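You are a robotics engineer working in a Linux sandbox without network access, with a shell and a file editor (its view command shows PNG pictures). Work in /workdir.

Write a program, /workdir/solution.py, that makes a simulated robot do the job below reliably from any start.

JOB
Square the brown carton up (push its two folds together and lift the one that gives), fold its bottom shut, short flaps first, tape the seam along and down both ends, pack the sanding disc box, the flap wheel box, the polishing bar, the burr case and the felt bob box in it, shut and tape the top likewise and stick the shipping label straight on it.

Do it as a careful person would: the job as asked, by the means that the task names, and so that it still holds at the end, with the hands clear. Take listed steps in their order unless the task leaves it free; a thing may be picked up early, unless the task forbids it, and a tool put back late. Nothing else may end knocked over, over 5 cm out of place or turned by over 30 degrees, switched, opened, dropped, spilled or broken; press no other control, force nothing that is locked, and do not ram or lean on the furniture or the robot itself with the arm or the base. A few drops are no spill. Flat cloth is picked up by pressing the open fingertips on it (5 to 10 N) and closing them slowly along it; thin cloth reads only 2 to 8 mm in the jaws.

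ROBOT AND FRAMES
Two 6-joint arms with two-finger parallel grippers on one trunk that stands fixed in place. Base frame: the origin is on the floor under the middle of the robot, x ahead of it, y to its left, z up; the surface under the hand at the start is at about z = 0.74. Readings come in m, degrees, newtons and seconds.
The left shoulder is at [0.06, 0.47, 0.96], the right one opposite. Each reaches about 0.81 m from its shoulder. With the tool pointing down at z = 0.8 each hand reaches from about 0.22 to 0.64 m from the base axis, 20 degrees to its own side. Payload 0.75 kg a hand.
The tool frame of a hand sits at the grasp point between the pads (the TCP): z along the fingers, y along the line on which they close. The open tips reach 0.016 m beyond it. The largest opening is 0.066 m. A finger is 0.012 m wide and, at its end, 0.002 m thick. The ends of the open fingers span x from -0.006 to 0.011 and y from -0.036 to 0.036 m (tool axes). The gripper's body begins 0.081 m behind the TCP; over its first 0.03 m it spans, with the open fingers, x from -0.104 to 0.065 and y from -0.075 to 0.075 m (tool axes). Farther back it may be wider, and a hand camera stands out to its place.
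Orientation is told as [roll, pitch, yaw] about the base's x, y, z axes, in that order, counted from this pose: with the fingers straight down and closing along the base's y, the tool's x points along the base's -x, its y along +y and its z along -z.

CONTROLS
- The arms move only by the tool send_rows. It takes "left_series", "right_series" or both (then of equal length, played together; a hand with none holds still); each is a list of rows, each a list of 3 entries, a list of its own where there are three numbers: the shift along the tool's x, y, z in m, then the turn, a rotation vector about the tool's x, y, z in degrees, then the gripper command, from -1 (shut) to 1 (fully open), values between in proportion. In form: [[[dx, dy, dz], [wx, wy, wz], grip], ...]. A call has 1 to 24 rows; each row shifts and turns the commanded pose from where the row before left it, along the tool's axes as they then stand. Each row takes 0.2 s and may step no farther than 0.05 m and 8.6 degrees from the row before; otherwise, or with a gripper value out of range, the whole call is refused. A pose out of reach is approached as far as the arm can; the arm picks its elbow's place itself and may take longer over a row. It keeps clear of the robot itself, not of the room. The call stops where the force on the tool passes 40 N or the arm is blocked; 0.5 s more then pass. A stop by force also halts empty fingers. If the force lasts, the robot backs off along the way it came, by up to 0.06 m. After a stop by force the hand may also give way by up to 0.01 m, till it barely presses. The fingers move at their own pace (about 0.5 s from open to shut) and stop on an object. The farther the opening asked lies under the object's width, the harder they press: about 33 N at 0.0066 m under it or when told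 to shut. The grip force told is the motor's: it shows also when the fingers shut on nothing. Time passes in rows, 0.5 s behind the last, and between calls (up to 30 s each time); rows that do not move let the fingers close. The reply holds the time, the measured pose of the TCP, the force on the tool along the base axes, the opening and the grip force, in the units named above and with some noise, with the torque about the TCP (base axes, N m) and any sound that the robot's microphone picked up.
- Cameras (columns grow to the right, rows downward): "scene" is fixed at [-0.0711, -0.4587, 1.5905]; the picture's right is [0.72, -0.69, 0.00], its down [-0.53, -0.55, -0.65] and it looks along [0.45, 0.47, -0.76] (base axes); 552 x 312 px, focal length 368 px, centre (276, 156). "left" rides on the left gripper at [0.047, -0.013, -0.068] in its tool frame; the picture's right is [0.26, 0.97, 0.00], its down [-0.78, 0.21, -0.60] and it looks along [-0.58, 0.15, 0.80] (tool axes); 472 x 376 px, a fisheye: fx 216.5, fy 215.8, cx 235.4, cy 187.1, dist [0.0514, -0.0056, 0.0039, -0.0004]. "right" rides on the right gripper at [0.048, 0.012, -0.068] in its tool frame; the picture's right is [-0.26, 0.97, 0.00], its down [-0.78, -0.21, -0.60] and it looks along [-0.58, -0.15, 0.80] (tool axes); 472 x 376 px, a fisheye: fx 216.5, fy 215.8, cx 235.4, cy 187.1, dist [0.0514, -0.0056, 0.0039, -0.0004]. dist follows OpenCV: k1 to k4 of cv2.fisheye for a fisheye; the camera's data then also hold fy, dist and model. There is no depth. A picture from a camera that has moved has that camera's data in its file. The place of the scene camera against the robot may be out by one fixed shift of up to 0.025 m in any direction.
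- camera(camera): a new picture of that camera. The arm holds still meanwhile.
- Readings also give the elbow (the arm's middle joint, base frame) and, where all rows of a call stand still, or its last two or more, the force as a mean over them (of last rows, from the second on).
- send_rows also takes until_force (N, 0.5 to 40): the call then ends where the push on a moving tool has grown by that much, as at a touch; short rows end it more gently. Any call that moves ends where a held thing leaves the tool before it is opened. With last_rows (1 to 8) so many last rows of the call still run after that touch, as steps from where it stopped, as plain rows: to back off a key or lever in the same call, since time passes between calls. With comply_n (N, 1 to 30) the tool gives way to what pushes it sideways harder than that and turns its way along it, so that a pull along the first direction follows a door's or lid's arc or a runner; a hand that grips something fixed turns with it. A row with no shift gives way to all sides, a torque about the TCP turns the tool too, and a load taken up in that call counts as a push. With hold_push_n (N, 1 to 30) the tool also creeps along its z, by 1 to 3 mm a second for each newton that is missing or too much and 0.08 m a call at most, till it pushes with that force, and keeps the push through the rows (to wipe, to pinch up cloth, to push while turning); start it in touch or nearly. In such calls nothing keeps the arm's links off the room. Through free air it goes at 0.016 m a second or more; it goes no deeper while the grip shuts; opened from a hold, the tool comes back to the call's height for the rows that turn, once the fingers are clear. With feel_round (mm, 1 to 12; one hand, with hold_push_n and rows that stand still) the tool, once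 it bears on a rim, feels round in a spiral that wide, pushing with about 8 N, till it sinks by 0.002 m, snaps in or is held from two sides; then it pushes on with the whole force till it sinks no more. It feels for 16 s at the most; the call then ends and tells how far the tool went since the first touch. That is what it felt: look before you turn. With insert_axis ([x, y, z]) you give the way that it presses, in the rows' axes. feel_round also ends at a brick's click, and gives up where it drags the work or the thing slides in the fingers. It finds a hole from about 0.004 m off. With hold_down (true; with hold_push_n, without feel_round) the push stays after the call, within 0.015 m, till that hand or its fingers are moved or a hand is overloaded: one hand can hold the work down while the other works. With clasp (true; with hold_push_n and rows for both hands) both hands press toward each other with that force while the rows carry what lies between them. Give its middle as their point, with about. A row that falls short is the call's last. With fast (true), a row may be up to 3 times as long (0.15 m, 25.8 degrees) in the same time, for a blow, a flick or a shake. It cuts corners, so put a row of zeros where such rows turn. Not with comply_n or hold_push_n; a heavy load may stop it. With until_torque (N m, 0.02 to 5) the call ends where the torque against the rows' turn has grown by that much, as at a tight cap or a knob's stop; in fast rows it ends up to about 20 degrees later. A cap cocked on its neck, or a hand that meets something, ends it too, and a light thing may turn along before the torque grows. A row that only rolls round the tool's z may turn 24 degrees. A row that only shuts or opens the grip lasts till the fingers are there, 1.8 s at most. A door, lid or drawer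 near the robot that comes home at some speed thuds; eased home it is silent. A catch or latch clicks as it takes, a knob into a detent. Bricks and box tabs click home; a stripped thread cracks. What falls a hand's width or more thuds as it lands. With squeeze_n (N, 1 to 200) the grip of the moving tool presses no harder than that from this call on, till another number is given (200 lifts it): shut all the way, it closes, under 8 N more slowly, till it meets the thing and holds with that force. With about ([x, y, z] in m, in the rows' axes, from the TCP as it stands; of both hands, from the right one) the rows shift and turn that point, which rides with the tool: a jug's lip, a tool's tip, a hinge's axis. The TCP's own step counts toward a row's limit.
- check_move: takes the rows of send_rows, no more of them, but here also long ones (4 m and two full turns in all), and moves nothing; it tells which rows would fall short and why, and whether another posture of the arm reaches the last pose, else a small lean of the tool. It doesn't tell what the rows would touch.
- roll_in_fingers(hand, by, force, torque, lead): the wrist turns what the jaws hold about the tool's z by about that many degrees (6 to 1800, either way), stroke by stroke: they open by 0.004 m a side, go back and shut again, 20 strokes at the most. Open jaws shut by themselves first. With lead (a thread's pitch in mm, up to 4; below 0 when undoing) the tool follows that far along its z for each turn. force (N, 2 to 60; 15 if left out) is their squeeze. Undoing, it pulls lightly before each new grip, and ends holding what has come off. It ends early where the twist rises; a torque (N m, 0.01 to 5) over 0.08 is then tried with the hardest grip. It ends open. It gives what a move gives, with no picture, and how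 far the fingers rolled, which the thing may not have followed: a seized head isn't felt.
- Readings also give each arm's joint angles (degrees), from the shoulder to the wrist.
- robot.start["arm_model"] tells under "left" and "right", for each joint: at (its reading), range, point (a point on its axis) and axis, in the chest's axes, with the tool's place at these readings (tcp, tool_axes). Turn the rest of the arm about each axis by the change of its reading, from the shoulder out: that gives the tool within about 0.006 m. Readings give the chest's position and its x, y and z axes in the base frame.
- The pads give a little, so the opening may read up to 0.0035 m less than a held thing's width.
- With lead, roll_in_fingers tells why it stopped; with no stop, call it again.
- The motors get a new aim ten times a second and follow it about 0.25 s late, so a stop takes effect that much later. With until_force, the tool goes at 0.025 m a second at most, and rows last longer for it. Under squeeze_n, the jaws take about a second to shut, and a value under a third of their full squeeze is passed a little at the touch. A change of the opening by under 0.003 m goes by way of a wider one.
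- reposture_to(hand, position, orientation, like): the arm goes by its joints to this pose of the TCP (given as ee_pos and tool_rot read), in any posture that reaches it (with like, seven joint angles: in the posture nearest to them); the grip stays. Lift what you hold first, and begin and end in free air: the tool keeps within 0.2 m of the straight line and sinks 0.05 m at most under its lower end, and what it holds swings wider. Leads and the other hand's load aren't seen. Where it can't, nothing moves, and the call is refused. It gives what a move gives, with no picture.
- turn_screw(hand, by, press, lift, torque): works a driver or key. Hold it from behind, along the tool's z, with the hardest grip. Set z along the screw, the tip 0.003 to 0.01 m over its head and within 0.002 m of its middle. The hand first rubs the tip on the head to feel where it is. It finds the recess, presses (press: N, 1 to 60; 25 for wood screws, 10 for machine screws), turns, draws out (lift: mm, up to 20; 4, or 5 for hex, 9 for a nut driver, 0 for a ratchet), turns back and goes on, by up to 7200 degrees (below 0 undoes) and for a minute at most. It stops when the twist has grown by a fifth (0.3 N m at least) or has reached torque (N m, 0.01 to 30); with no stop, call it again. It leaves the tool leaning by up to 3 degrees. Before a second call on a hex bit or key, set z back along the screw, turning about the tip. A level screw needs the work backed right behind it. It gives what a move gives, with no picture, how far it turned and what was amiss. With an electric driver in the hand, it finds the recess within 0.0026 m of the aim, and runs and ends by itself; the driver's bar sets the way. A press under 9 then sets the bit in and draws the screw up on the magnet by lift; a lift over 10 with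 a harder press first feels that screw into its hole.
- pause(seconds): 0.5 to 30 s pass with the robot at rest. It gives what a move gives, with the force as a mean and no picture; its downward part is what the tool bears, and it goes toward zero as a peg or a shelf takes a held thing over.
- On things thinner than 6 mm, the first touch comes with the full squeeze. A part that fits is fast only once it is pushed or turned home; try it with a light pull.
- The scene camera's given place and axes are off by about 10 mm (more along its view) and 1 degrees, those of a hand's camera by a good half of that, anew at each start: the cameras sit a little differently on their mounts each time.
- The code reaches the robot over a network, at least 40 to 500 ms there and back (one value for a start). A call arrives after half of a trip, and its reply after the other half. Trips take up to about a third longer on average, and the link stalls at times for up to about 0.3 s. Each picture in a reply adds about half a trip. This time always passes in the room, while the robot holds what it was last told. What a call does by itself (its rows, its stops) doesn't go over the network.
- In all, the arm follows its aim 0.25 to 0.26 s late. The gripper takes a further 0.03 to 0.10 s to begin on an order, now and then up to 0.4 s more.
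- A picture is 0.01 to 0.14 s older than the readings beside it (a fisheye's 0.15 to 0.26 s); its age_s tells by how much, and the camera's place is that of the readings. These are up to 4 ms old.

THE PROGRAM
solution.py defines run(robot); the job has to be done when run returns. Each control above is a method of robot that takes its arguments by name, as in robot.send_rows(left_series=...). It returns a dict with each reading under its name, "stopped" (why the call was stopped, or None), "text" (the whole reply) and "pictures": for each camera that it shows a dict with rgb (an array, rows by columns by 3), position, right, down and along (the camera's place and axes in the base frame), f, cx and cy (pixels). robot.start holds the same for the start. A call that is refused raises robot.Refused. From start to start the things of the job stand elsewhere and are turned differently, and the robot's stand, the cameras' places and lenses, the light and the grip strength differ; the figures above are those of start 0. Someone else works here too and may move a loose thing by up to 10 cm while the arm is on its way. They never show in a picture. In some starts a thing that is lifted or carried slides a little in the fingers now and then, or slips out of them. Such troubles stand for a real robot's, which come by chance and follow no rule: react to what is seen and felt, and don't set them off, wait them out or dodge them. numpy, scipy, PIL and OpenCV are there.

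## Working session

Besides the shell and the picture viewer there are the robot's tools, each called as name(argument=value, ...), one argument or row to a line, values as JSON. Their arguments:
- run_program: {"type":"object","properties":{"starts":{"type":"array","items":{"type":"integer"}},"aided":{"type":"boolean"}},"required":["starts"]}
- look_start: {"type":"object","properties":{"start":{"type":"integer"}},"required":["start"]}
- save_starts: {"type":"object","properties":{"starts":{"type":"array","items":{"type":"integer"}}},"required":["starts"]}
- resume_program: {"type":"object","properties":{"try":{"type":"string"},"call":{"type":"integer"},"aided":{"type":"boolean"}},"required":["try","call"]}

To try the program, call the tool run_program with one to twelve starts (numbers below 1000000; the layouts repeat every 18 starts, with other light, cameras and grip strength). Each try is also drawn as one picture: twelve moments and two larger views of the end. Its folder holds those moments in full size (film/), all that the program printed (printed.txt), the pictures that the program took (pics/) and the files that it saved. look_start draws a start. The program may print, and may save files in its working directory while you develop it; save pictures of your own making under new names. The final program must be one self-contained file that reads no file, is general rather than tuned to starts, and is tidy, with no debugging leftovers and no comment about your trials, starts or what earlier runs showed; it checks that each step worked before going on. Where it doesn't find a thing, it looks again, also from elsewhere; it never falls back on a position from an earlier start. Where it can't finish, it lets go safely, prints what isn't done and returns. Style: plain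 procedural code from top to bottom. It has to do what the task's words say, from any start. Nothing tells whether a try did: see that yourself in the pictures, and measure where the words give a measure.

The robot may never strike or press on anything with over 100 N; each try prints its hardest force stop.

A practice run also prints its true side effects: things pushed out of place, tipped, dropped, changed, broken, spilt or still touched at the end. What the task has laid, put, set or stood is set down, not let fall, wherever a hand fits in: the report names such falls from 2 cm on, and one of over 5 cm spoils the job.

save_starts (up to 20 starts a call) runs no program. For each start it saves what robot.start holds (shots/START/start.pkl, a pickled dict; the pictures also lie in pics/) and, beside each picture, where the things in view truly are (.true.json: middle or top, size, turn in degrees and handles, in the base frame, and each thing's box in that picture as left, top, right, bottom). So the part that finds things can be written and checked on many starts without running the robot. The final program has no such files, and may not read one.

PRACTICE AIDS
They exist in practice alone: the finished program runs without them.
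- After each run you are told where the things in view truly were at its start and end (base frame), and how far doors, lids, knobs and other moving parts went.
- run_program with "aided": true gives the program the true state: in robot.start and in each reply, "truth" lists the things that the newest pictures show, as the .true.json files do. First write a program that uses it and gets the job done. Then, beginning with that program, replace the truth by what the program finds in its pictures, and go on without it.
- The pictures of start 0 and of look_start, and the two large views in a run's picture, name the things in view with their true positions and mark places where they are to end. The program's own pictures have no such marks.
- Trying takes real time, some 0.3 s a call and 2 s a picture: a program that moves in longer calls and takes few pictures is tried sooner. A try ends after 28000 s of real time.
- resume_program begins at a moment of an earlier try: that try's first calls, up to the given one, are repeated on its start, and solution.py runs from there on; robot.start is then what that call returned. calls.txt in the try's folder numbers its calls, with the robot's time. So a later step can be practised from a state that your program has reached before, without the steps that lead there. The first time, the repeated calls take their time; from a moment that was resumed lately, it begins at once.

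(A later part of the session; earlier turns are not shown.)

run_program(
  starts=[5,13,16,28,38,39,42,47,50,53],
  aided=true,
)

```text
start 5: the program ran to its end; ended at 1631 s after 523 calls; force stops 1, the hardest at 45 N; side effects: none; picture: runs/057_start5/film.png
truly, at the start (base frame, m): brown carton middle [0.314, 0.129, 0.742], turned -80.0 degrees; sanding disc box middle [0.217, 0.325, 0.759], turned -117.0 degrees; brown carton inside top [0.273, 0.121, 0.818], turned -80.0 degrees; flap wheel box middle [0.332, 0.39, 0.758], turned 84.0 degrees; polishing bar middle [0.242, 0.57, 0.753], turned -93.0 degrees; burr case middle [0.422, -0.354, 0.751], turned 5.0 degrees; felt bob box middle [0.224, -0.393, 0.757], turned -86.0 degrees; shipping label middle [0.479, 0.358, 0.815], turned -105.0 degrees; label feeder middle [0.516, 0.348, 0.777], turned -105.0 degrees; brown carton left top flap middle [0.389, 0.178, 0.748], turned to 0.0 degrees (shut 90.0, open 0.0); red tape gun middle [0.42, -0.195, 0.769], turned 2.0 degrees; brown carton left wall middle [0.308, 0.163, 0.748], turned to 2.0 degrees (shut 90.0, open 0.0); brown carton front top flap middle [0.399, 0.144, 0.742], turned to 0.0 degrees (shut 90.0, open 0.0); brown carton left bottom flap middle [0.227, 0.149, 0.748], turned to 0.0 degrees (shut 90.0, open 0.0); depth sleeve middle [0.415, -0.82, 0.797], turned -90.0 degrees; brown carton front bottom flap middle [0.229, 0.113, 0.742], turned to 0.0 degrees (shut 90.0, open 0.0)
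truly, at the end (base frame, m): brown carton middle [0.385, 0.043, 0.79], turned -28.0 degrees; brown carton inside top [0.349, -0.024, 0.748], turned -28.0 degrees; shipping label middle [0.362, 0.006, 0.84], turned -118.0 degrees; label feeder middle [0.516, 0.348, 0.777], turned -105.0 degrees; red tape gun middle [0.425, -0.199, 0.769], turned 0.0 degrees; brown carton back wall middle [0.318, -0.095, 0.79], turned to 92.5 degrees (shut 90.0, open 0.0); brown carton back top flap middle [0.336, -0.061, 0.838], turned to 90.1 degrees (shut 90.0, open 0.0); brown carton right top flap middle [0.416, -0.062, 0.834], turned to 90.0 degrees (shut 90.0, open 0.0); depth sleeve middle [0.415, -0.82, 0.797], turned -90.0 degrees; brown carton right wall middle [0.45, -0.079, 0.79], turned to 87.5 degrees (shut 90.0, open 0.0)
truly, parts that move: brown carton left top flap turns from 90 (shut) to 0 (open) degrees: 0 at the start, 0 to 131.1 on the way, 90 at the end; brown carton left wall turns from 90 (shut) to 0 (open) degrees: 2 at the start, 2 to 135.1 on the way, 87.5 at the end; brown carton front top flap turns from 90 (shut) to 0 (open) degrees: 0 at the start, -77.3 to 90.3 on the way, 90.3 at the end; brown carton left bottom flap turns from 90 (shut) to 0 (open) degrees: 0 at the start, 0 to 133.7 on the way, 89.7 at the end; brown carton front bottom flap turns from 90 (shut) to 0 (open) degrees: 0 at the start, -0.8 to 90.3 on the way, 90 at the end; brown carton right wall turns from 90 (shut) to 0 (open) degrees: 2 at the start, 2 to 92.7 on the way, 87.5 at the end; brown carton right bottom flap turns from 90 (shut) to 0 (open) degrees: -0 at the start, -0 to 133.4 on the way, 89.7 at the end; brown carton back wall turns from 90 (shut) to 0 (open) degrees: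 178 at the start, 45 to 178 on the way, 92.5 at the end
ok

start 13: the program ran to its end; ended at 1560 s after 451 calls; force stops 0; side effects: none; picture: runs/057_start13/film.png
truly, at the start (base frame, m): brown carton middle [0.345, 0.15, 0.742], turned -90.0 degrees; sanding disc box middle [0.244, 0.519, 0.759], turned 133.0 degrees; brown carton inside top [0.303, 0.15, 0.818], turned -90.0 degrees; flap wheel box middle [0.354, 0.532, 0.758], turned -36.0 degrees; polishing bar middle [0.556, 0.234, 0.753], turned 130.0 degrees; burr case middle [0.271, -0.387, 0.751], turned 114.0 degrees; felt bob box middle [0.384, -0.366, 0.757], turned -19.0 degrees; shipping label middle [0.473, 0.395, 0.815], turned -90.0 degrees; brown carton back wall middle [0.345, 0.0, 0.751], turned to 178.0 degrees (shut 90.0, open 0.0); brown carton back top flap middle [0.431, 0.0, 0.751], turned to 0.0 degrees (shut 90.0, open 0.0); brown carton back bottom flap middle [0.259, 0.0, 0.751], turned to 0.0 degrees (shut 90.0, open 0.0); brown carton front top flap middle [0.431, 0.15, 0.742], turned to 0.0 degrees (shut 90.0, open 0.0); brown carton left wall middle [0.345, 0.185, 0.748], turned to 2.0 degrees (shut 90.0, open 0.0); brown carton front bottom flap middle [0.259, 0.15, 0.742], turned to 0.0 degrees (shut 90.0, open 0.0); brown carton left top flap middle [0.428, 0.185, 0.748], turned to 0.0 degrees (shut 90.0, open 0.0); red tape gun middle [0.363, -0.215, 0.769], turned 0.0 degrees
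truly, at the end (base frame, m): brown carton middle [0.457, 0.046, 0.79], turned -31.0 degrees; brown carton inside top [0.418, -0.02, 0.748], turned -31.0 degrees; shipping label middle [0.438, 0.012, 0.84], turned -121.0 degrees; label feeder middle [0.511, 0.395, 0.777], turned -90.0 degrees; red tape gun middle [0.37, -0.217, 0.769], turned -2.0 degrees; brown carton back wall middle [0.379, -0.086, 0.79], turned to 90.1 degrees (shut 90.0, open 0.0); depth sleeve middle [0.415, -0.82, 0.797], turned -90.0 degrees; brown carton back top flap middle [0.399, -0.053, 0.838], turned to 90.1 degrees (shut 90.0, open 0.0)
truly, parts that move: brown carton back wall turns from 90 (shut) to 0 (open) degrees: 178 at the start, 45 to 178 on the way, 90.1 at the end; brown carton back top flap turns from 90 (shut) to 0 (open) degrees: 0 at the start, -78.1 to 90.3 on the way, 90.1 at the end; brown carton back bottom flap turns from 90 (shut) to 0 (open) degrees: 0 at the start, 0 to 90.3 on the way, 90 at the end; brown carton front top flap turns from 90 (shut) to 0 (open) degrees: 0 at the start, -80.1 to 90.3 on the way, 90.3 at the end; brown carton left wall turns from 90 (shut) to 0 (open) degrees: 2 at the start, 2 to 135 on the way, 89.9 at the end; brown carton front bottom flap turns from 90 (shut) to 0 (open) degrees: 0 at the start, 0 to 90.3 on the way, 90 at the end; brown carton left top flap turns from 90 (shut) to 0 (open) degrees: 0 at the start, 0 to 131.1 on the way, 90 at the end; brown carton left bottom flap turns from 90 (shut) to 0 (open) degrees: 0 at the start, 0 to 133.4 on the way, 89.7 at the end
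ok

start 16: the program ran to its end; ended at 1594 s after 475 calls; force stops 0; side effects: none; picture: runs/057_start16/film.png
truly, at the start (base frame, m): sanding disc box middle [0.26, 0.32, 0.759], turned 106.0 degrees; brown carton inside top [0.345, 0.1, 0.818], turned -76.0 degrees; flap wheel box middle [0.262, 0.44, 0.758], turned 68.0 degrees; polishing bar middle [0.364, 0.487, 0.753], turned -63.0 degrees; burr case middle [0.24, -0.41, 0.751], turned -150.0 degrees; felt bob box middle [0.439, -0.403, 0.757], turned -22.0 degrees; shipping label middle [0.388, 0.333, 0.815], turned -94.0 degrees; brown carton back bottom flap middle [0.339, -0.057, 0.751], turned to 0.0 degrees (shut 90.0, open 0.0); label feeder middle [0.426, 0.33, 0.777], turned -94.0 degrees; brown carton back wall middle [0.422, -0.035, 0.751], turned to 178.0 degrees (shut 90.0, open 0.0); brown carton front bottom flap middle [0.302, 0.089, 0.742], turned to 0.0 degrees (shut 90.0, open 0.0); brown carton left bottom flap middle [0.297, 0.124, 0.748], turned to 0.0 degrees (shut 90.0, open 0.0); brown carton left wall middle [0.377, 0.144, 0.748], turned to 2.0 degrees (shut 90.0, open 0.0); red tape gun middle [0.383, -0.23, 0.769], turned -5.0 degrees; brown carton left top flap middle [0.457, 0.164, 0.748], turned to 0.0 degrees (shut 90.0, open 0.0); brown carton back top flap middle [0.506, -0.014, 0.751], turned to 0.0 degrees (shut 90.0, open 0.0)
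truly, at the end (base frame, m): brown carton middle [0.404, 0.036, 0.79], turned -27.0 degrees; brown carton inside top [0.369, -0.033, 0.748], turned -27.0 degrees; shipping label middle [0.388, 0.003, 0.84], turned -116.0 degrees; label feeder middle [0.427, 0.33, 0.777], turned -94.0 degrees; red tape gun middle [0.387, -0.231, 0.769], turned -6.0 degrees; brown carton back wall middle [0.334, -0.101, 0.79], turned to 90.1 degrees (shut 90.0, open 0.0); brown carton back top flap middle [0.351, -0.067, 0.838], turned to 90.1 degrees (shut 90.0, open 0.0); brown carton right top flap middle [0.434, -0.066, 0.834], turned to 90.0 degrees (shut 90.0, open 0.0)
truly, parts that move: brown carton back bottom flap turns from 90 (shut) to 0 (open) degrees: 0 at the start, 0 to 90.4 on the way, 90 at the end; brown carton back wall turns from 90 (shut) to 0 (open) degrees: 178 at the start, 45 to 178 on the way, 90.1 at the end; brown carton front bottom flap turns from 90 (shut) to 0 (open) degrees: 0 at the start, 0 to 90.4 on the way, 90 at the end; brown carton left bottom flap turns from 90 (shut) to 0 (open) degrees: 0 at the start, 0 to 133.2 on the way, 89.7 at the end; brown carton left wall turns from 90 (shut) to 0 (open) degrees: 2 at the start, 2 to 135 on the way, 89.9 at the end; brown carton left top flap turns from 90 (shut) to 0 (open) degrees: 0 at the start, 0 to 131.1 on the way, 90 at the end; brown carton back top flap turns from 90 (shut) to 0 (open) degrees: 0 at the start, -77.4 to 90.3 on the way, 90.1 at the end; brown carton front top flap turns from 90 (shut) to 0 (open) degrees: 0 at the start, -80.9 to 90.3 on the way, 90.3 at the end
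ok

start 28: the program ran to its end; ended at 798 s after 255 calls; force stops 1, the hardest at 43 N; side effects: none; picture: runs/057_start28/film.png
truly, at the start (base frame, m): brown carton middle [0.345, 0.1, 0.742], turned -90.0 degrees; sanding disc box middle [0.363, 0.309, 0.759], turned 42.0 degrees; brown carton inside top [0.303, 0.1, 0.818], turned -90.0 degrees; flap wheel box middle [0.246, 0.445, 0.758], turned -136.0 degrees; polishing bar middle [0.561, 0.139, 0.753], turned -170.0 degrees; burr case middle [0.283, -0.48, 0.751], turned 35.0 degrees; felt bob box middle [0.391, -0.41, 0.757], turned -14.0 degrees; shipping label middle [0.473, 0.345, 0.815], turned -90.0 degrees; brown carton back wall middle [0.345, -0.05, 0.751], turned to 178.0 degrees (shut 90.0, open 0.0); label feeder middle [0.511, 0.345, 0.777], turned -90.0 degrees; brown carton back top flap middle [0.431, -0.05, 0.751], turned to 0.0 degrees (shut 90.0, open 0.0); brown carton back bottom flap middle [0.259, -0.05, 0.751], turned to 0.0 degrees (shut 90.0, open 0.0); red tape gun middle [0.364, -0.265, 0.769], turned 0.0 degrees; brown carton left top flap middle [0.427, 0.135, 0.748], turned to 0.0 degrees (shut 90.0, open 0.0); brown carton front top flap middle [0.431, 0.1, 0.742], turned to 0.0 degrees (shut 90.0, open 0.0); brown carton left wall middle [0.345, 0.135, 0.748], turned to 2.0 degrees (shut 90.0, open 0.0)
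truly, at the end (base frame, m): brown carton middle [0.308, 0.113, 0.864], turned -67.0 degrees; sanding disc box middle [0.363, 0.309, 0.759], turned 42.0 degrees; brown carton inside top [0.378, 0.144, 0.906], turned -67.0 degrees; flap wheel box middle [0.246, 0.445, 0.758], turned -136.0 degrees; polishing bar middle [0.561, 0.139, 0.753], turned -170.0 degrees; burr case middle [0.283, -0.48, 0.751], turned 35.0 degrees; felt bob box middle [0.391, -0.41, 0.757], turned -14.0 degrees; shipping label middle [0.473, 0.345, 0.815], turned -90.0 degrees; brown carton right bottom flap middle [0.408, 0.076, 0.908], turned to 90.0 degrees (shut 90.0, open 0.0); brown carton left bottom flap middle [0.349, 0.211, 0.908], turned to 90.0 degrees (shut 90.0, open 0.0); brown carton front bottom flap middle [0.343, 0.128, 0.912], turned to 90.3 degrees (shut 90.0, open 0.0); brown carton back bottom flap middle [0.414, 0.159, 0.912], turned to 90.2 degrees (shut 90.0, open 0.0); brown carton right wall middle [0.423, 0.041, 0.864], turned to 89.8 degrees (shut 90.0, open 0.0); brown carton left wall middle [0.334, 0.246, 0.864], turned to 89.8 degrees (shut 90.0, open 0.0); brown carton back wall middle [0.449, 0.174, 0.864], turned to 90.2 degrees (shut 90.0, open 0.0); brown carton right top flap middle [0.423, 0.041, 0.782], turned to -0.0 degrees (shut 90.0, open 0.0)
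truly, parts that move: brown carton back wall turns from 90 (shut) to 0 (open) degrees: 178 at the start, 45 to 178 on the way, 90.2 at the end; brown carton back top flap turns from 90 (shut) to 0 (open) degrees: 0 at the start, -0.1 to 1.8 on the way, 1.4 at the end; brown carton back bottom flap turns from 90 (shut) to 0 (open) degrees: 0 at the start, 0 to 90.3 on the way, 90.2 at the end; brown carton left top flap turns from 90 (shut) to 0 (open) degrees: 0 at the start, 0 to 0 on the way, 0 at the end; brown carton front top flap turns from 90 (shut) to 0 (open) degrees: 0 at the start, -1.6 to 2.5 on the way, -1.6 at the end; brown carton left wall turns from 90 (shut) to 0 (open) degrees: 2 at the start, 2 to 135 on the way, 89.8 at the end; brown carton left bottom flap turns from 90 (shut) to 0 (open) degrees: 0 at the start, 0 to 133.2 on the way, 90 at the end; brown carton front bottom flap turns from 90 (shut) to 0 (open) degrees: 0 at the start, 0 to 90.3 on the way, 90.3 at the end
FAILED in 6: the carton is not to be made out

start 38: the program ran to its end; ended at 1614 s after 476 calls; force stops 0; side effects: none; picture: runs/057_start38/film.png
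truly, at the start (base frame, m): brown carton middle [0.495, 0.1, 0.742], turned -90.0 degrees; sanding disc box middle [0.699, 0.207, 0.759], turned -122.0 degrees; brown carton inside top [0.453, 0.1, 0.818], turned -90.0 degrees; flap wheel box middle [0.505, 0.411, 0.758], turned -146.0 degrees; polishing bar middle [0.509, 0.304, 0.753], turned -40.0 degrees; burr case middle [0.384, -0.454, 0.751], turned 40.0 degrees; felt bob box middle [0.563, -0.44, 0.757], turned -24.0 degrees; shipping label middle [0.623, 0.345, 0.815], turned -90.0 degrees; brown carton back bottom flap middle [0.409, -0.05, 0.751], turned to 0.0 degrees (shut 90.0, open 0.0); brown carton back wall middle [0.495, -0.05, 0.751], turned to 178.0 degrees (shut 90.0, open 0.0); brown carton front bottom flap middle [0.409, 0.1, 0.742], turned to 0.0 degrees (shut 90.0, open 0.0); label feeder middle [0.661, 0.345, 0.777], turned -90.0 degrees; brown carton left bottom flap middle [0.413, 0.135, 0.748], turned to 0.0 degrees (shut 90.0, open 0.0); brown carton left wall middle [0.495, 0.135, 0.748], turned to 2.0 degrees (shut 90.0, open 0.0); brown carton back top flap middle [0.581, -0.05, 0.751], turned to 0.0 degrees (shut 90.0, open 0.0); brown carton left top flap middle [0.577, 0.135, 0.748], turned to 0.0 degrees (shut 90.0, open 0.0)
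truly, at the end (base frame, m): brown carton middle [0.464, 0.016, 0.79], turned -32.0 degrees; shipping label middle [0.442, -0.018, 0.84], turned -122.0 degrees; red tape gun middle [0.52, -0.265, 0.769], turned -1.0 degrees; brown carton back wall middle [0.382, -0.115, 0.79], turned to 90.2 degrees (shut 90.0, open 0.0); brown carton back top flap middle [0.403, -0.082, 0.838], turned to 90.1 degrees (shut 90.0, open 0.0); label feeder middle [0.661, 0.345, 0.777], turned -90.0 degrees; brown carton right top flap middle [0.485, -0.089, 0.834], turned to 90.0 degrees (shut 90.0, open 0.0); brown carton right wall middle [0.518, -0.109, 0.79], turned to 89.8 degrees (shut 90.0, open 0.0)
truly, parts that move: brown carton back bottom flap turns from 90 (shut) to 0 (open) degrees: 0 at the start, 0 to 90.4 on the way, 90 at the end; brown carton back wall turns from 90 (shut) to 0 (open) degrees: 178 at the start, 45 to 178 on the way, 90.2 at the end; brown carton front bottom flap turns from 90 (shut) to 0 (open) degrees: 0 at the start, 0 to 90.4 on the way, 90 at the end; brown carton left bottom flap turns from 90 (shut) to 0 (open) degrees: 0 at the start, 0 to 133.8 on the way, 89.7 at the end; brown carton left wall turns from 90 (shut) to 0 (open) degrees: 2 at the start, 2 to 135 on the way, 89.8 at the end; brown carton back top flap turns from 90 (shut) to 0 (open) degrees: 0 at the start, -79.1 to 90.3 on the way, 90.1 at the end; brown carton left top flap turns from 90 (shut) to 0 (open) degrees: 0 at the start, 0 to 131.1 on the way, 90 at the end; brown carton front top flap turns from 90 (shut) to 0 (open) degrees: 0 at the start, -75.5 to 90.3 on the way, 90.3 at the end
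ok

start 39: the program ran to its end; ended at 1661 s after 500 calls; force stops 0; side effects: none; picture: runs/057_start39/film.png
truly, at the start (base frame, m): brown carton middle [0.316, 0.054, 0.742], turned -73.0 degrees; sanding disc box middle [0.608, 0.221, 0.759], turned 14.0 degrees; brown carton inside top [0.276, 0.042, 0.818], turned -73.0 degrees; flap wheel box middle [0.385, 0.429, 0.758], turned 79.0 degrees; polishing bar middle [0.412, 0.289, 0.753], turned -106.0 degrees; burr case middle [0.431, -0.4, 0.751], turned -46.0 degrees; felt bob box middle [0.302, -0.423, 0.757], turned 90.0 degrees; shipping label middle [0.552, 0.386, 0.815], turned -120.0 degrees; brown carton back wall middle [0.36, -0.089, 0.751], turned to 178.0 degrees (shut 90.0, open 0.0); brown carton back top flap middle [0.443, -0.064, 0.751], turned to 0.0 degrees (shut 90.0, open 0.0); brown carton back bottom flap middle [0.278, -0.114, 0.751], turned to 0.0 degrees (shut 90.0, open 0.0); brown carton left wall middle [0.306, 0.088, 0.748], turned to 2.0 degrees (shut 90.0, open 0.0); brown carton left top flap middle [0.385, 0.112, 0.748], turned to 0.0 degrees (shut 90.0, open 0.0); brown carton front top flap middle [0.399, 0.08, 0.742], turned to 0.0 degrees (shut 90.0, open 0.0); brown carton front bottom flap middle [0.234, 0.029, 0.742], turned to 0.0 degrees (shut 90.0, open 0.0); brown carton left bottom flap middle [0.227, 0.064, 0.748], turned to 0.0 degrees (shut 90.0, open 0.0)
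truly, at the end (base frame, m): brown carton middle [0.452, 0.04, 0.79], turned -30.0 degrees; shipping label middle [0.436, 0.009, 0.84], turned -121.0 degrees; label feeder middle [0.585, 0.367, 0.777], turned -120.0 degrees; red tape gun middle [0.486, -0.256, 0.769], turned 6.0 degrees; brown carton back wall middle [0.376, -0.093, 0.79], turned to 90.3 degrees (shut 90.0, open 0.0); brown carton back top flap middle [0.395, -0.06, 0.838], turned to 90.1 degrees (shut 90.0, open 0.0)
truly, parts that move: brown carton back wall turns from 90 (shut) to 0 (open) degrees: 178 at the start, 45 to 178 on the way, 90.3 at the end; brown carton back top flap turns from 90 (shut) to 0 (open) degrees: 0 at the start, -79.4 to 90.3 on the way, 90.1 at the end; brown carton back bottom flap turns from 90 (shut) to 0 (open) degrees: 0 at the start, 0 to 90.3 on the way, 90 at the end; brown carton left wall turns from 90 (shut) to 0 (open) degrees: 2 at the start, 2 to 135.1 on the way, 89.7 at the end; brown carton left top flap turns from 90 (shut) to 0 (open) degrees: 0 at the start, 0 to 131.1 on the way, 90 at the end; brown carton front top flap turns from 90 (shut) to 0 (open) degrees: 0 at the start, -77.8 to 90.3 on the way, 90.3 at the end; brown carton front bottom flap turns from 90 (shut) to 0 (open) degrees: 0 at the start, 0 to 90.3 on the way, 90 at the end; brown carton left bottom flap turns from 90 (shut) to 0 (open) degrees: 0 at the start, 0 to 133.1 on the way, 89.7 at the end
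ok

start 42: the program ran to its end; ended at 1559 s after 469 calls; force stops 0; side effects: none; picture: runs/057_start42/film.png
truly, at the start (base frame, m): brown carton middle [0.356, 0.14, 0.742], turned -101.0 degrees; sanding disc box middle [0.372, 0.536, 0.759], turned 117.0 degrees; brown carton inside top [0.315, 0.148, 0.818], turned -101.0 degrees; flap wheel box middle [0.264, 0.333, 0.758], turned 93.0 degrees; polishing bar middle [0.363, 0.385, 0.753], turned -43.0 degrees; burr case middle [0.304, -0.396, 0.751], turned -89.0 degrees; felt bob box middle [0.442, -0.333, 0.757], turned 76.0 degrees; shipping label middle [0.579, 0.294, 0.815], turned -91.0 degrees; brown carton back wall middle [0.328, -0.008, 0.751], turned to 178.0 degrees (shut 90.0, open 0.0); brown carton back bottom flap middle [0.244, 0.009, 0.751], turned to 0.0 degrees (shut 90.0, open 0.0); brown carton back top flap middle [0.413, -0.024, 0.751], turned to 0.0 degrees (shut 90.0, open 0.0); brown carton front bottom flap middle [0.272, 0.156, 0.742], turned to 0.0 degrees (shut 90.0, open 0.0); brown carton left wall middle [0.363, 0.174, 0.748], turned to 2.0 degrees (shut 90.0, open 0.0); brown carton left bottom flap middle [0.282, 0.19, 0.748], turned to 0.0 degrees (shut 90.0, open 0.0); brown carton front top flap middle [0.441, 0.124, 0.742], turned to 0.0 degrees (shut 90.0, open 0.0); brown carton left top flap middle [0.444, 0.159, 0.748], turned to 0.0 degrees (shut 90.0, open 0.0)
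truly, at the end (base frame, m): brown carton middle [0.448, 0.031, 0.79], turned -29.0 degrees; shipping label middle [0.425, -0.004, 0.84], turned -120.0 degrees; red tape gun middle [0.512, -0.22, 0.769], turned 1.0 degrees; label feeder middle [0.617, 0.294, 0.777], turned -91.0 degrees; brown carton back wall middle [0.375, -0.103, 0.79], turned to 90.1 degrees (shut 90.0, open 0.0); brown carton back top flap middle [0.393, -0.07, 0.838], turned to 90.1 degrees (shut 90.0, open 0.0)
truly, parts that move: brown carton back wall turns from 90 (shut) to 0 (open) degrees: 178 at the start, 45 to 178 on the way, 90.1 at the end; brown carton back bottom flap turns from 90 (shut) to 0 (open) degrees: 0 at the start, 0 to 90.4 on the way, 90 at the end; brown carton back top flap turns from 90 (shut) to 0 (open) degrees: 0 at the start, -78.8 to 90.3 on the way, 90.1 at the end; brown carton front bottom flap turns from 90 (shut) to 0 (open) degrees: 0 at the start, 0 to 90.4 on the way, 90 at the end; brown carton left wall turns from 90 (shut) to 0 (open) degrees: 2 at the start, 2 to 135 on the way, 89.9 at the end; brown carton left bottom flap turns from 90 (shut) to 0 (open) degrees: 0 at the start, 0 to 133.8 on the way, 89.7 at the end; brown carton front top flap turns from 90 (shut) to 0 (open) degrees: 0 at the start, -79.7 to 90.3 on the way, 90.3 at the end; brown carton left top flap turns from 90 (shut) to 0 (open) degrees: 0 at the start, 0 to 131.1 on the way, 90 at the end
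ok

start 47: the program ran to its end; ended at 1462 s after 441 calls; force stops 0; side effects: none; picture: runs/057_start47/film.png
truly, at the start (base frame, m): brown carton middle [0.395, 0.1, 0.742], turned -90.0 degrees; sanding disc box middle [0.395, 0.35, 0.759], turned 22.0 degrees; brown carton inside top [0.353, 0.1, 0.818], turned -90.0 degrees; flap wheel box middle [0.293, 0.277, 0.758], turned 104.0 degrees; polishing bar middle [0.311, 0.498, 0.753], turned 170.0 degrees; burr case middle [0.326, -0.464, 0.751], turned -60.0 degrees; felt bob box middle [0.416, -0.443, 0.757], turned -136.0 degrees; shipping label middle [0.523, 0.345, 0.815], turned -90.0 degrees; brown carton back bottom flap middle [0.309, -0.05, 0.751], turned to 0.0 degrees (shut 90.0, open 0.0); brown carton back wall middle [0.395, -0.05, 0.751], turned to 178.0 degrees (shut 90.0, open 0.0); label feeder middle [0.561, 0.345, 0.777], turned -90.0 degrees; brown carton back top flap middle [0.481, -0.05, 0.751], turned to 0.0 degrees (shut 90.0, open 0.0); brown carton front bottom flap middle [0.309, 0.1, 0.742], turned to 0.0 degrees (shut 90.0, open 0.0); brown carton left wall middle [0.395, 0.135, 0.748], turned to 2.0 degrees (shut 90.0, open 0.0); brown carton left bottom flap middle [0.313, 0.135, 0.748], turned to 0.0 degrees (shut 90.0, open 0.0); brown carton left top flap middle [0.477, 0.135, 0.748], turned to 0.0 degrees (shut 90.0, open 0.0)
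truly, at the end (base frame, m): brown carton middle [0.443, 0.008, 0.79], turned -32.0 degrees; brown carton inside top [0.403, -0.057, 0.748], turned -32.0 degrees; shipping label middle [0.419, -0.026, 0.84], turned -123.0 degrees; red tape gun middle [0.418, -0.269, 0.769], turned -1.0 degrees; label feeder middle [0.561, 0.345, 0.777], turned -90.0 degrees; brown carton back wall middle [0.361, -0.122, 0.79], turned to 90.0 degrees (shut 90.0, open 0.0); brown carton back top flap middle [0.382, -0.09, 0.838], turned to 90.1 degrees (shut 90.0, open 0.0); brown carton right top flap middle [0.465, -0.096, 0.834], turned to 90.0 degrees (shut 90.0, open 0.0); brown carton right wall middle [0.497, -0.116, 0.79], turned to 90.0 degrees (shut 90.0, open 0.0); brown carton back bottom flap middle [0.382, -0.09, 0.742], turned to 90.0 degrees (shut 90.0, open 0.0)
truly, parts that move: brown carton back bottom flap turns from 90 (shut) to 0 (open) degrees: 0 at the start, 0 to 90.3 on the way, 90 at the end; brown carton back wall turns from 90 (shut) to 0 (open) degrees: 178 at the start, 45 to 178 on the way, 90 at the end; brown carton back top flap turns from 90 (shut) to 0 (open) degrees: 0 at the start, -77.5 to 90.3 on the way, 90.1 at the end; brown carton front bottom flap turns from 90 (shut) to 0 (open) degrees: 0 at the start, 0 to 90.3 on the way, 90 at the end; brown carton left wall turns from 90 (shut) to 0 (open) degrees: 2 at the start, 2 to 135 on the way, 90 at the end; brown carton left bottom flap turns from 90 (shut) to 0 (open) degrees: 0 at the start, 0 to 133.6 on the way, 89.7 at the end; brown carton left top flap turns from 90 (shut) to 0 (open) degrees: 0 at the start, 0 to 131.1 on the way, 90 at the end; brown carton front top flap turns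 from 90 (shut) to 0 (open) degrees: 0 at the start, -79.4 to 90.3 on the way, 90.3 at the end
ok

start 50: the program ran to its end; ended at 1610 s after 474 calls; force stops 0; side effects: none; picture: runs/057_start50/film.png
truly, at the start (base frame, m): brown carton middle [0.345, 0.1, 0.742], turned -90.0 degrees; sanding disc box middle [0.409, 0.462, 0.759], turned -44.0 degrees; brown carton inside top [0.303, 0.1, 0.818], turned -90.0 degrees; flap wheel box middle [0.303, 0.465, 0.758], turned -175.0 degrees; polishing bar middle [0.288, 0.364, 0.753], turned -20.0 degrees; burr case middle [0.417, -0.425, 0.751], turned 176.0 degrees; felt bob box middle [0.298, -0.477, 0.757], turned -67.0 degrees; shipping label middle [0.473, 0.345, 0.815], turned -90.0 degrees; brown carton back wall middle [0.345, -0.05, 0.751], turned to 178.0 degrees (shut 90.0, open 0.0); brown carton back top flap middle [0.431, -0.05, 0.751], turned to 0.0 degrees (shut 90.0, open 0.0); brown carton back bottom flap middle [0.259, -0.05, 0.751], turned to 0.0 degrees (shut 90.0, open 0.0); label feeder middle [0.511, 0.345, 0.777], turned -90.0 degrees; brown carton front top flap middle [0.431, 0.1, 0.742], turned to 0.0 degrees (shut 90.0, open 0.0); brown carton left wall middle [0.345, 0.135, 0.748], turned to 2.0 degrees (shut 90.0, open 0.0); brown carton front bottom flap middle [0.259, 0.1, 0.742], turned to 0.0 degrees (shut 90.0, open 0.0); red tape gun middle [0.363, -0.265, 0.769], turned 0.0 degrees
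truly, at the end (base frame, m): brown carton middle [0.443, -0.003, 0.79], turned -32.0 degrees; shipping label middle [0.421, -0.036, 0.84], turned -123.0 degrees; red tape gun middle [0.366, -0.267, 0.769], turned -1.0 degrees; label feeder middle [0.511, 0.345, 0.777], turned -90.0 degrees; brown carton back wall middle [0.361, -0.133, 0.79], turned to 90.0 degrees (shut 90.0, open 0.0); brown carton back top flap middle [0.382, -0.101, 0.838], turned to 90.1 degrees (shut 90.0, open 0.0); brown carton back bottom flap middle [0.382, -0.101, 0.742], turned to 90.0 degrees (shut 90.0, open 0.0)
truly, parts that move: brown carton back wall turns from 90 (shut) to 0 (open) degrees: 178 at the start, 45 to 178 on the way, 90 at the end; brown carton back top flap turns from 90 (shut) to 0 (open) degrees: 0 at the start, -77.2 to 90.3 on the way, 90.1 at the end; brown carton back bottom flap turns from 90 (shut) to 0 (open) degrees: 0 at the start, 0 to 90.3 on the way, 90 at the end; brown carton front top flap turns from 90 (shut) to 0 (open) degrees: 0 at the start, -76.2 to 90.3 on the way, 90.2 at the end; brown carton left wall turns from 90 (shut) to 0 (open) degrees: 2 at the start, 2 to 135.1 on the way, 90 at the end; brown carton front bottom flap turns from 90 (shut) to 0 (open) degrees: 0 at the start, 0 to 90.3 on the way, 90 at the end; brown carton left bottom flap turns from 90 (shut) to 0 (open) degrees: 0 at the start, 0 to 133.5 on the way, 89.7 at the end; brown carton left top flap turns from 90 (shut) to 0 (open) degrees: 0 at the start, 0 to 131.1 on the way, 89.9 at the end
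ok

start 53: the program ran to its end; ended at 1691 s after 488 calls; force stops 0; side effects: none; picture: runs/057_start53/film.png
truly, at the start (base frame, m): sanding disc box middle [0.358, 0.492, 0.759], turned -22.0 degrees; brown carton inside top [0.366, 0.016, 0.819], turned -120.0 degrees; flap wheel box middle [0.304, 0.261, 0.758], turned -178.0 degrees; polishing bar middle [0.438, 0.361, 0.753], turned -140.0 degrees; burr case middle [0.399, -0.452, 0.751], turned 97.0 degrees; felt bob box middle [0.504, -0.432, 0.757], turned 75.0 degrees; shipping label middle [0.548, 0.3, 0.815], turned -76.0 degrees; brown carton back wall middle [0.329, -0.135, 0.751], turned to 178.0 degrees (shut 90.0, open 0.0); brown carton back bottom flap middle [0.254, -0.092, 0.751], turned to 0.0 degrees (shut 90.0, open 0.0); brown carton back top flap middle [0.404, -0.177, 0.751], turned to 0.1 degrees (shut 90.0, open 0.0); brown carton front bottom flap middle [0.328, 0.038, 0.742], turned to 0.0 degrees (shut 90.0, open 0.0); brown carton left wall middle [0.42, 0.026, 0.749], turned to 2.0 degrees (shut 90.0, open 0.0); brown carton front top flap middle [0.478, -0.047, 0.742], turned to 0.0 degrees (shut 90.0, open 0.0); brown carton left bottom flap middle [0.348, 0.067, 0.749], turned to 0.0 degrees (shut 90.0, open 0.0); brown carton left top flap middle [0.492, -0.015, 0.749], turned to 0.0 degrees (shut 90.0, open 0.0); red tape gun middle [0.512, -0.254, 0.769], turned -9.0 degrees
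truly, at the end (base frame, m): brown carton middle [0.462, 0.035, 0.79], turned -31.0 degrees; brown carton inside top [0.423, -0.031, 0.748], turned -31.0 degrees; shipping label middle [0.44, 0.003, 0.84], turned -122.0 degrees; label feeder middle [0.585, 0.31, 0.777], turned -76.0 degrees; red tape gun middle [0.521, -0.254, 0.769], turned -9.0 degrees; brown carton back wall middle [0.383, -0.097, 0.79], turned to 90.1 degrees (shut 90.0, open 0.0); brown carton back top flap middle [0.403, -0.064, 0.838], turned to 90.1 degrees (shut 90.0, open 0.0)
truly, parts that move: brown carton back wall turns from 90 (shut) to 0 (open) degrees: 178 at the start, 45 to 178 on the way, 90.1 at the end; brown carton back bottom flap turns from 90 (shut) to 0 (open) degrees: 0 at the start, 0 to 90.4 on the way, 90 at the end; brown carton back top flap turns from 90 (shut) to 0 (open) degrees: 0.1 at the start, -76.4 to 90.3 on the way, 90.1 at the end; brown carton front bottom flap turns from 90 (shut) to 0 (open) degrees: 0 at the start, 0 to 90.4 on the way, 90 at the end; brown carton left wall turns from 90 (shut) to 0 (open) degrees: 2 at the start, 2 to 135.1 on the way, 89.9 at the end; brown carton front top flap turns from 90 (shut) to 0 (open) degrees: 0 at the start, -81.4 to 90.3 on the way, 90.3 at the end; brown carton left bottom flap turns from 90 (shut) to 0 (open) degrees: 0 at the start, 0 to 134.3 on the way, 89.7 at the end; brown carton left top flap turns from 90 (shut) to 0 (open) degrees: 0 at the start, 0 to 131.1 on the way, 90 at the end
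ok
```

```bash
cd /workdir; ls; wc src/*; grep -e STOP -e TROUBLE -e "TAPED F" runs/057_start*/out.txt | cut -c1-220
```

```text
b.py
c.sh
crop.py
dev
dry.py
g.sh
last.sh
mk.py
mont.py
o.sh
pics
rep.py
runs
s.sh
shots
solution.py
src
src_053
src_055
src_057
src_v0
start0
t.sh
view
  584  3308 24870 src/a_motion.py
  301  1874 14273 src/b_vision.py
  344  2053 15712 src/c_survey.py
  289  1984 15322 src/d_carton.py
  220  1297 10438 src/e_tape.py
  127   858  6545 src/f_pack.py
  151   731  6523 src/g_label.py
 2016 12105 93683 total
runs/057_start28/out.txt:187 t595 STOP stopped in row 20 (right hand): the held thing left the tool; the commanded pose is now the measured one t: 600.6 left_ee_pos: [0.3181, 0.4581, 0.9993] left_tool_rot: [2.6, -0.6, 2.
runs/057_start28/out.txt:187 t600 TROUBLE an arm was stopped on its way ['put_gun_back', 'carry_out', 'go_to_start', 'travel', 'play']
runs/057_start28/out.txt:209 t645 TROUBLE there is no room for the hand at the tape gun ['put_gun_back', 'take_gun', 'reach_for', '<lambda>', 'gun_plan']
runs/057_start28/out.txt:214 t655 TROUBLE there is no room for the hand at the tape gun ['put_gun_back', 'take_gun', 'reach_for', '<lambda>', 'gun_plan']
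runs/057_start28/out.txt:236 t737 STOP stopped in row 6 (left hand): the force on the tool passed its limit at 43 N (the readings are from after the stop); the commanded pose is now the measured one t: 739.1 left_ee_pos:
runs/057_start28/out.txt:236 t739 TROUBLE an arm was stopped on its way ['move_carton', 'work', 'carry_out', 'perform', 'play']
runs/057_start28/out.txt:255 t797 TROUBLE the carton is not to be made out ['<module>', 'run', 'turn_over', 'work_until', 'see_carton']
runs/057_start5/out.txt:283 t875 STOP stopped in row 5 (left hand): the force on the tool passed its limit at 45 N (the readings are from after the stop); the commanded pose is now the measured one t: 877.1 left_ee_pos: 
runs/057_start5/out.txt:283 t877 TROUBLE an arm was stopped on its way ['insist', 'pack_item', 'reach_for', 'perform', 'play']
runs/057_start5/out.txt:412 t1230 STOP None t: 1236.0 left_ee_pos: [0.3858, 0.0792, 0.8391] left_tool_rot: [-1.4, 1.1, 9.3] left_ft_force: [1.8, 0.0, 1.9] left_ft_torque: [0.05, 0.11, 0.01] left_grip_widt
runs/057_start5/out.txt:412 t1236 TROUBLE an arm was stopped on its way ['bend', 'work', 'carry_out', 'perform', 'play']
runs/057_start50/out.txt:373 t1219 STOP None t: 1224.5 left_ee_pos: [0.3795, 0.0768, 0.841] left_tool_rot: [0.4, 1.4, 15.2] left_ft_force: [1.8, 1.4, 2.3] left_ft_torque: [-0.1, -0.03, -0.01] left_grip_wid
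runs/057_start50/out.txt:373 t1224 TROUBLE an arm was stopped on its way ['bend', 'work', 'carry_out', 'perform', 'play']
runs/057_start53/out.txt:266 t958 STOP stopped in row 10 (left hand): the held thing left the tool; the commanded pose is now the measured one t: 962.0 left_ee_pos: [0.3217, 0.2591, 0.8416] left_tool_rot: [-2.2, 8.0, 2.6
runs/057_start53/out.txt:266 t962 TROUBLE an arm was stopped on its way ['pack', 'insist', 'pack_item', 'perform', 'play']
```

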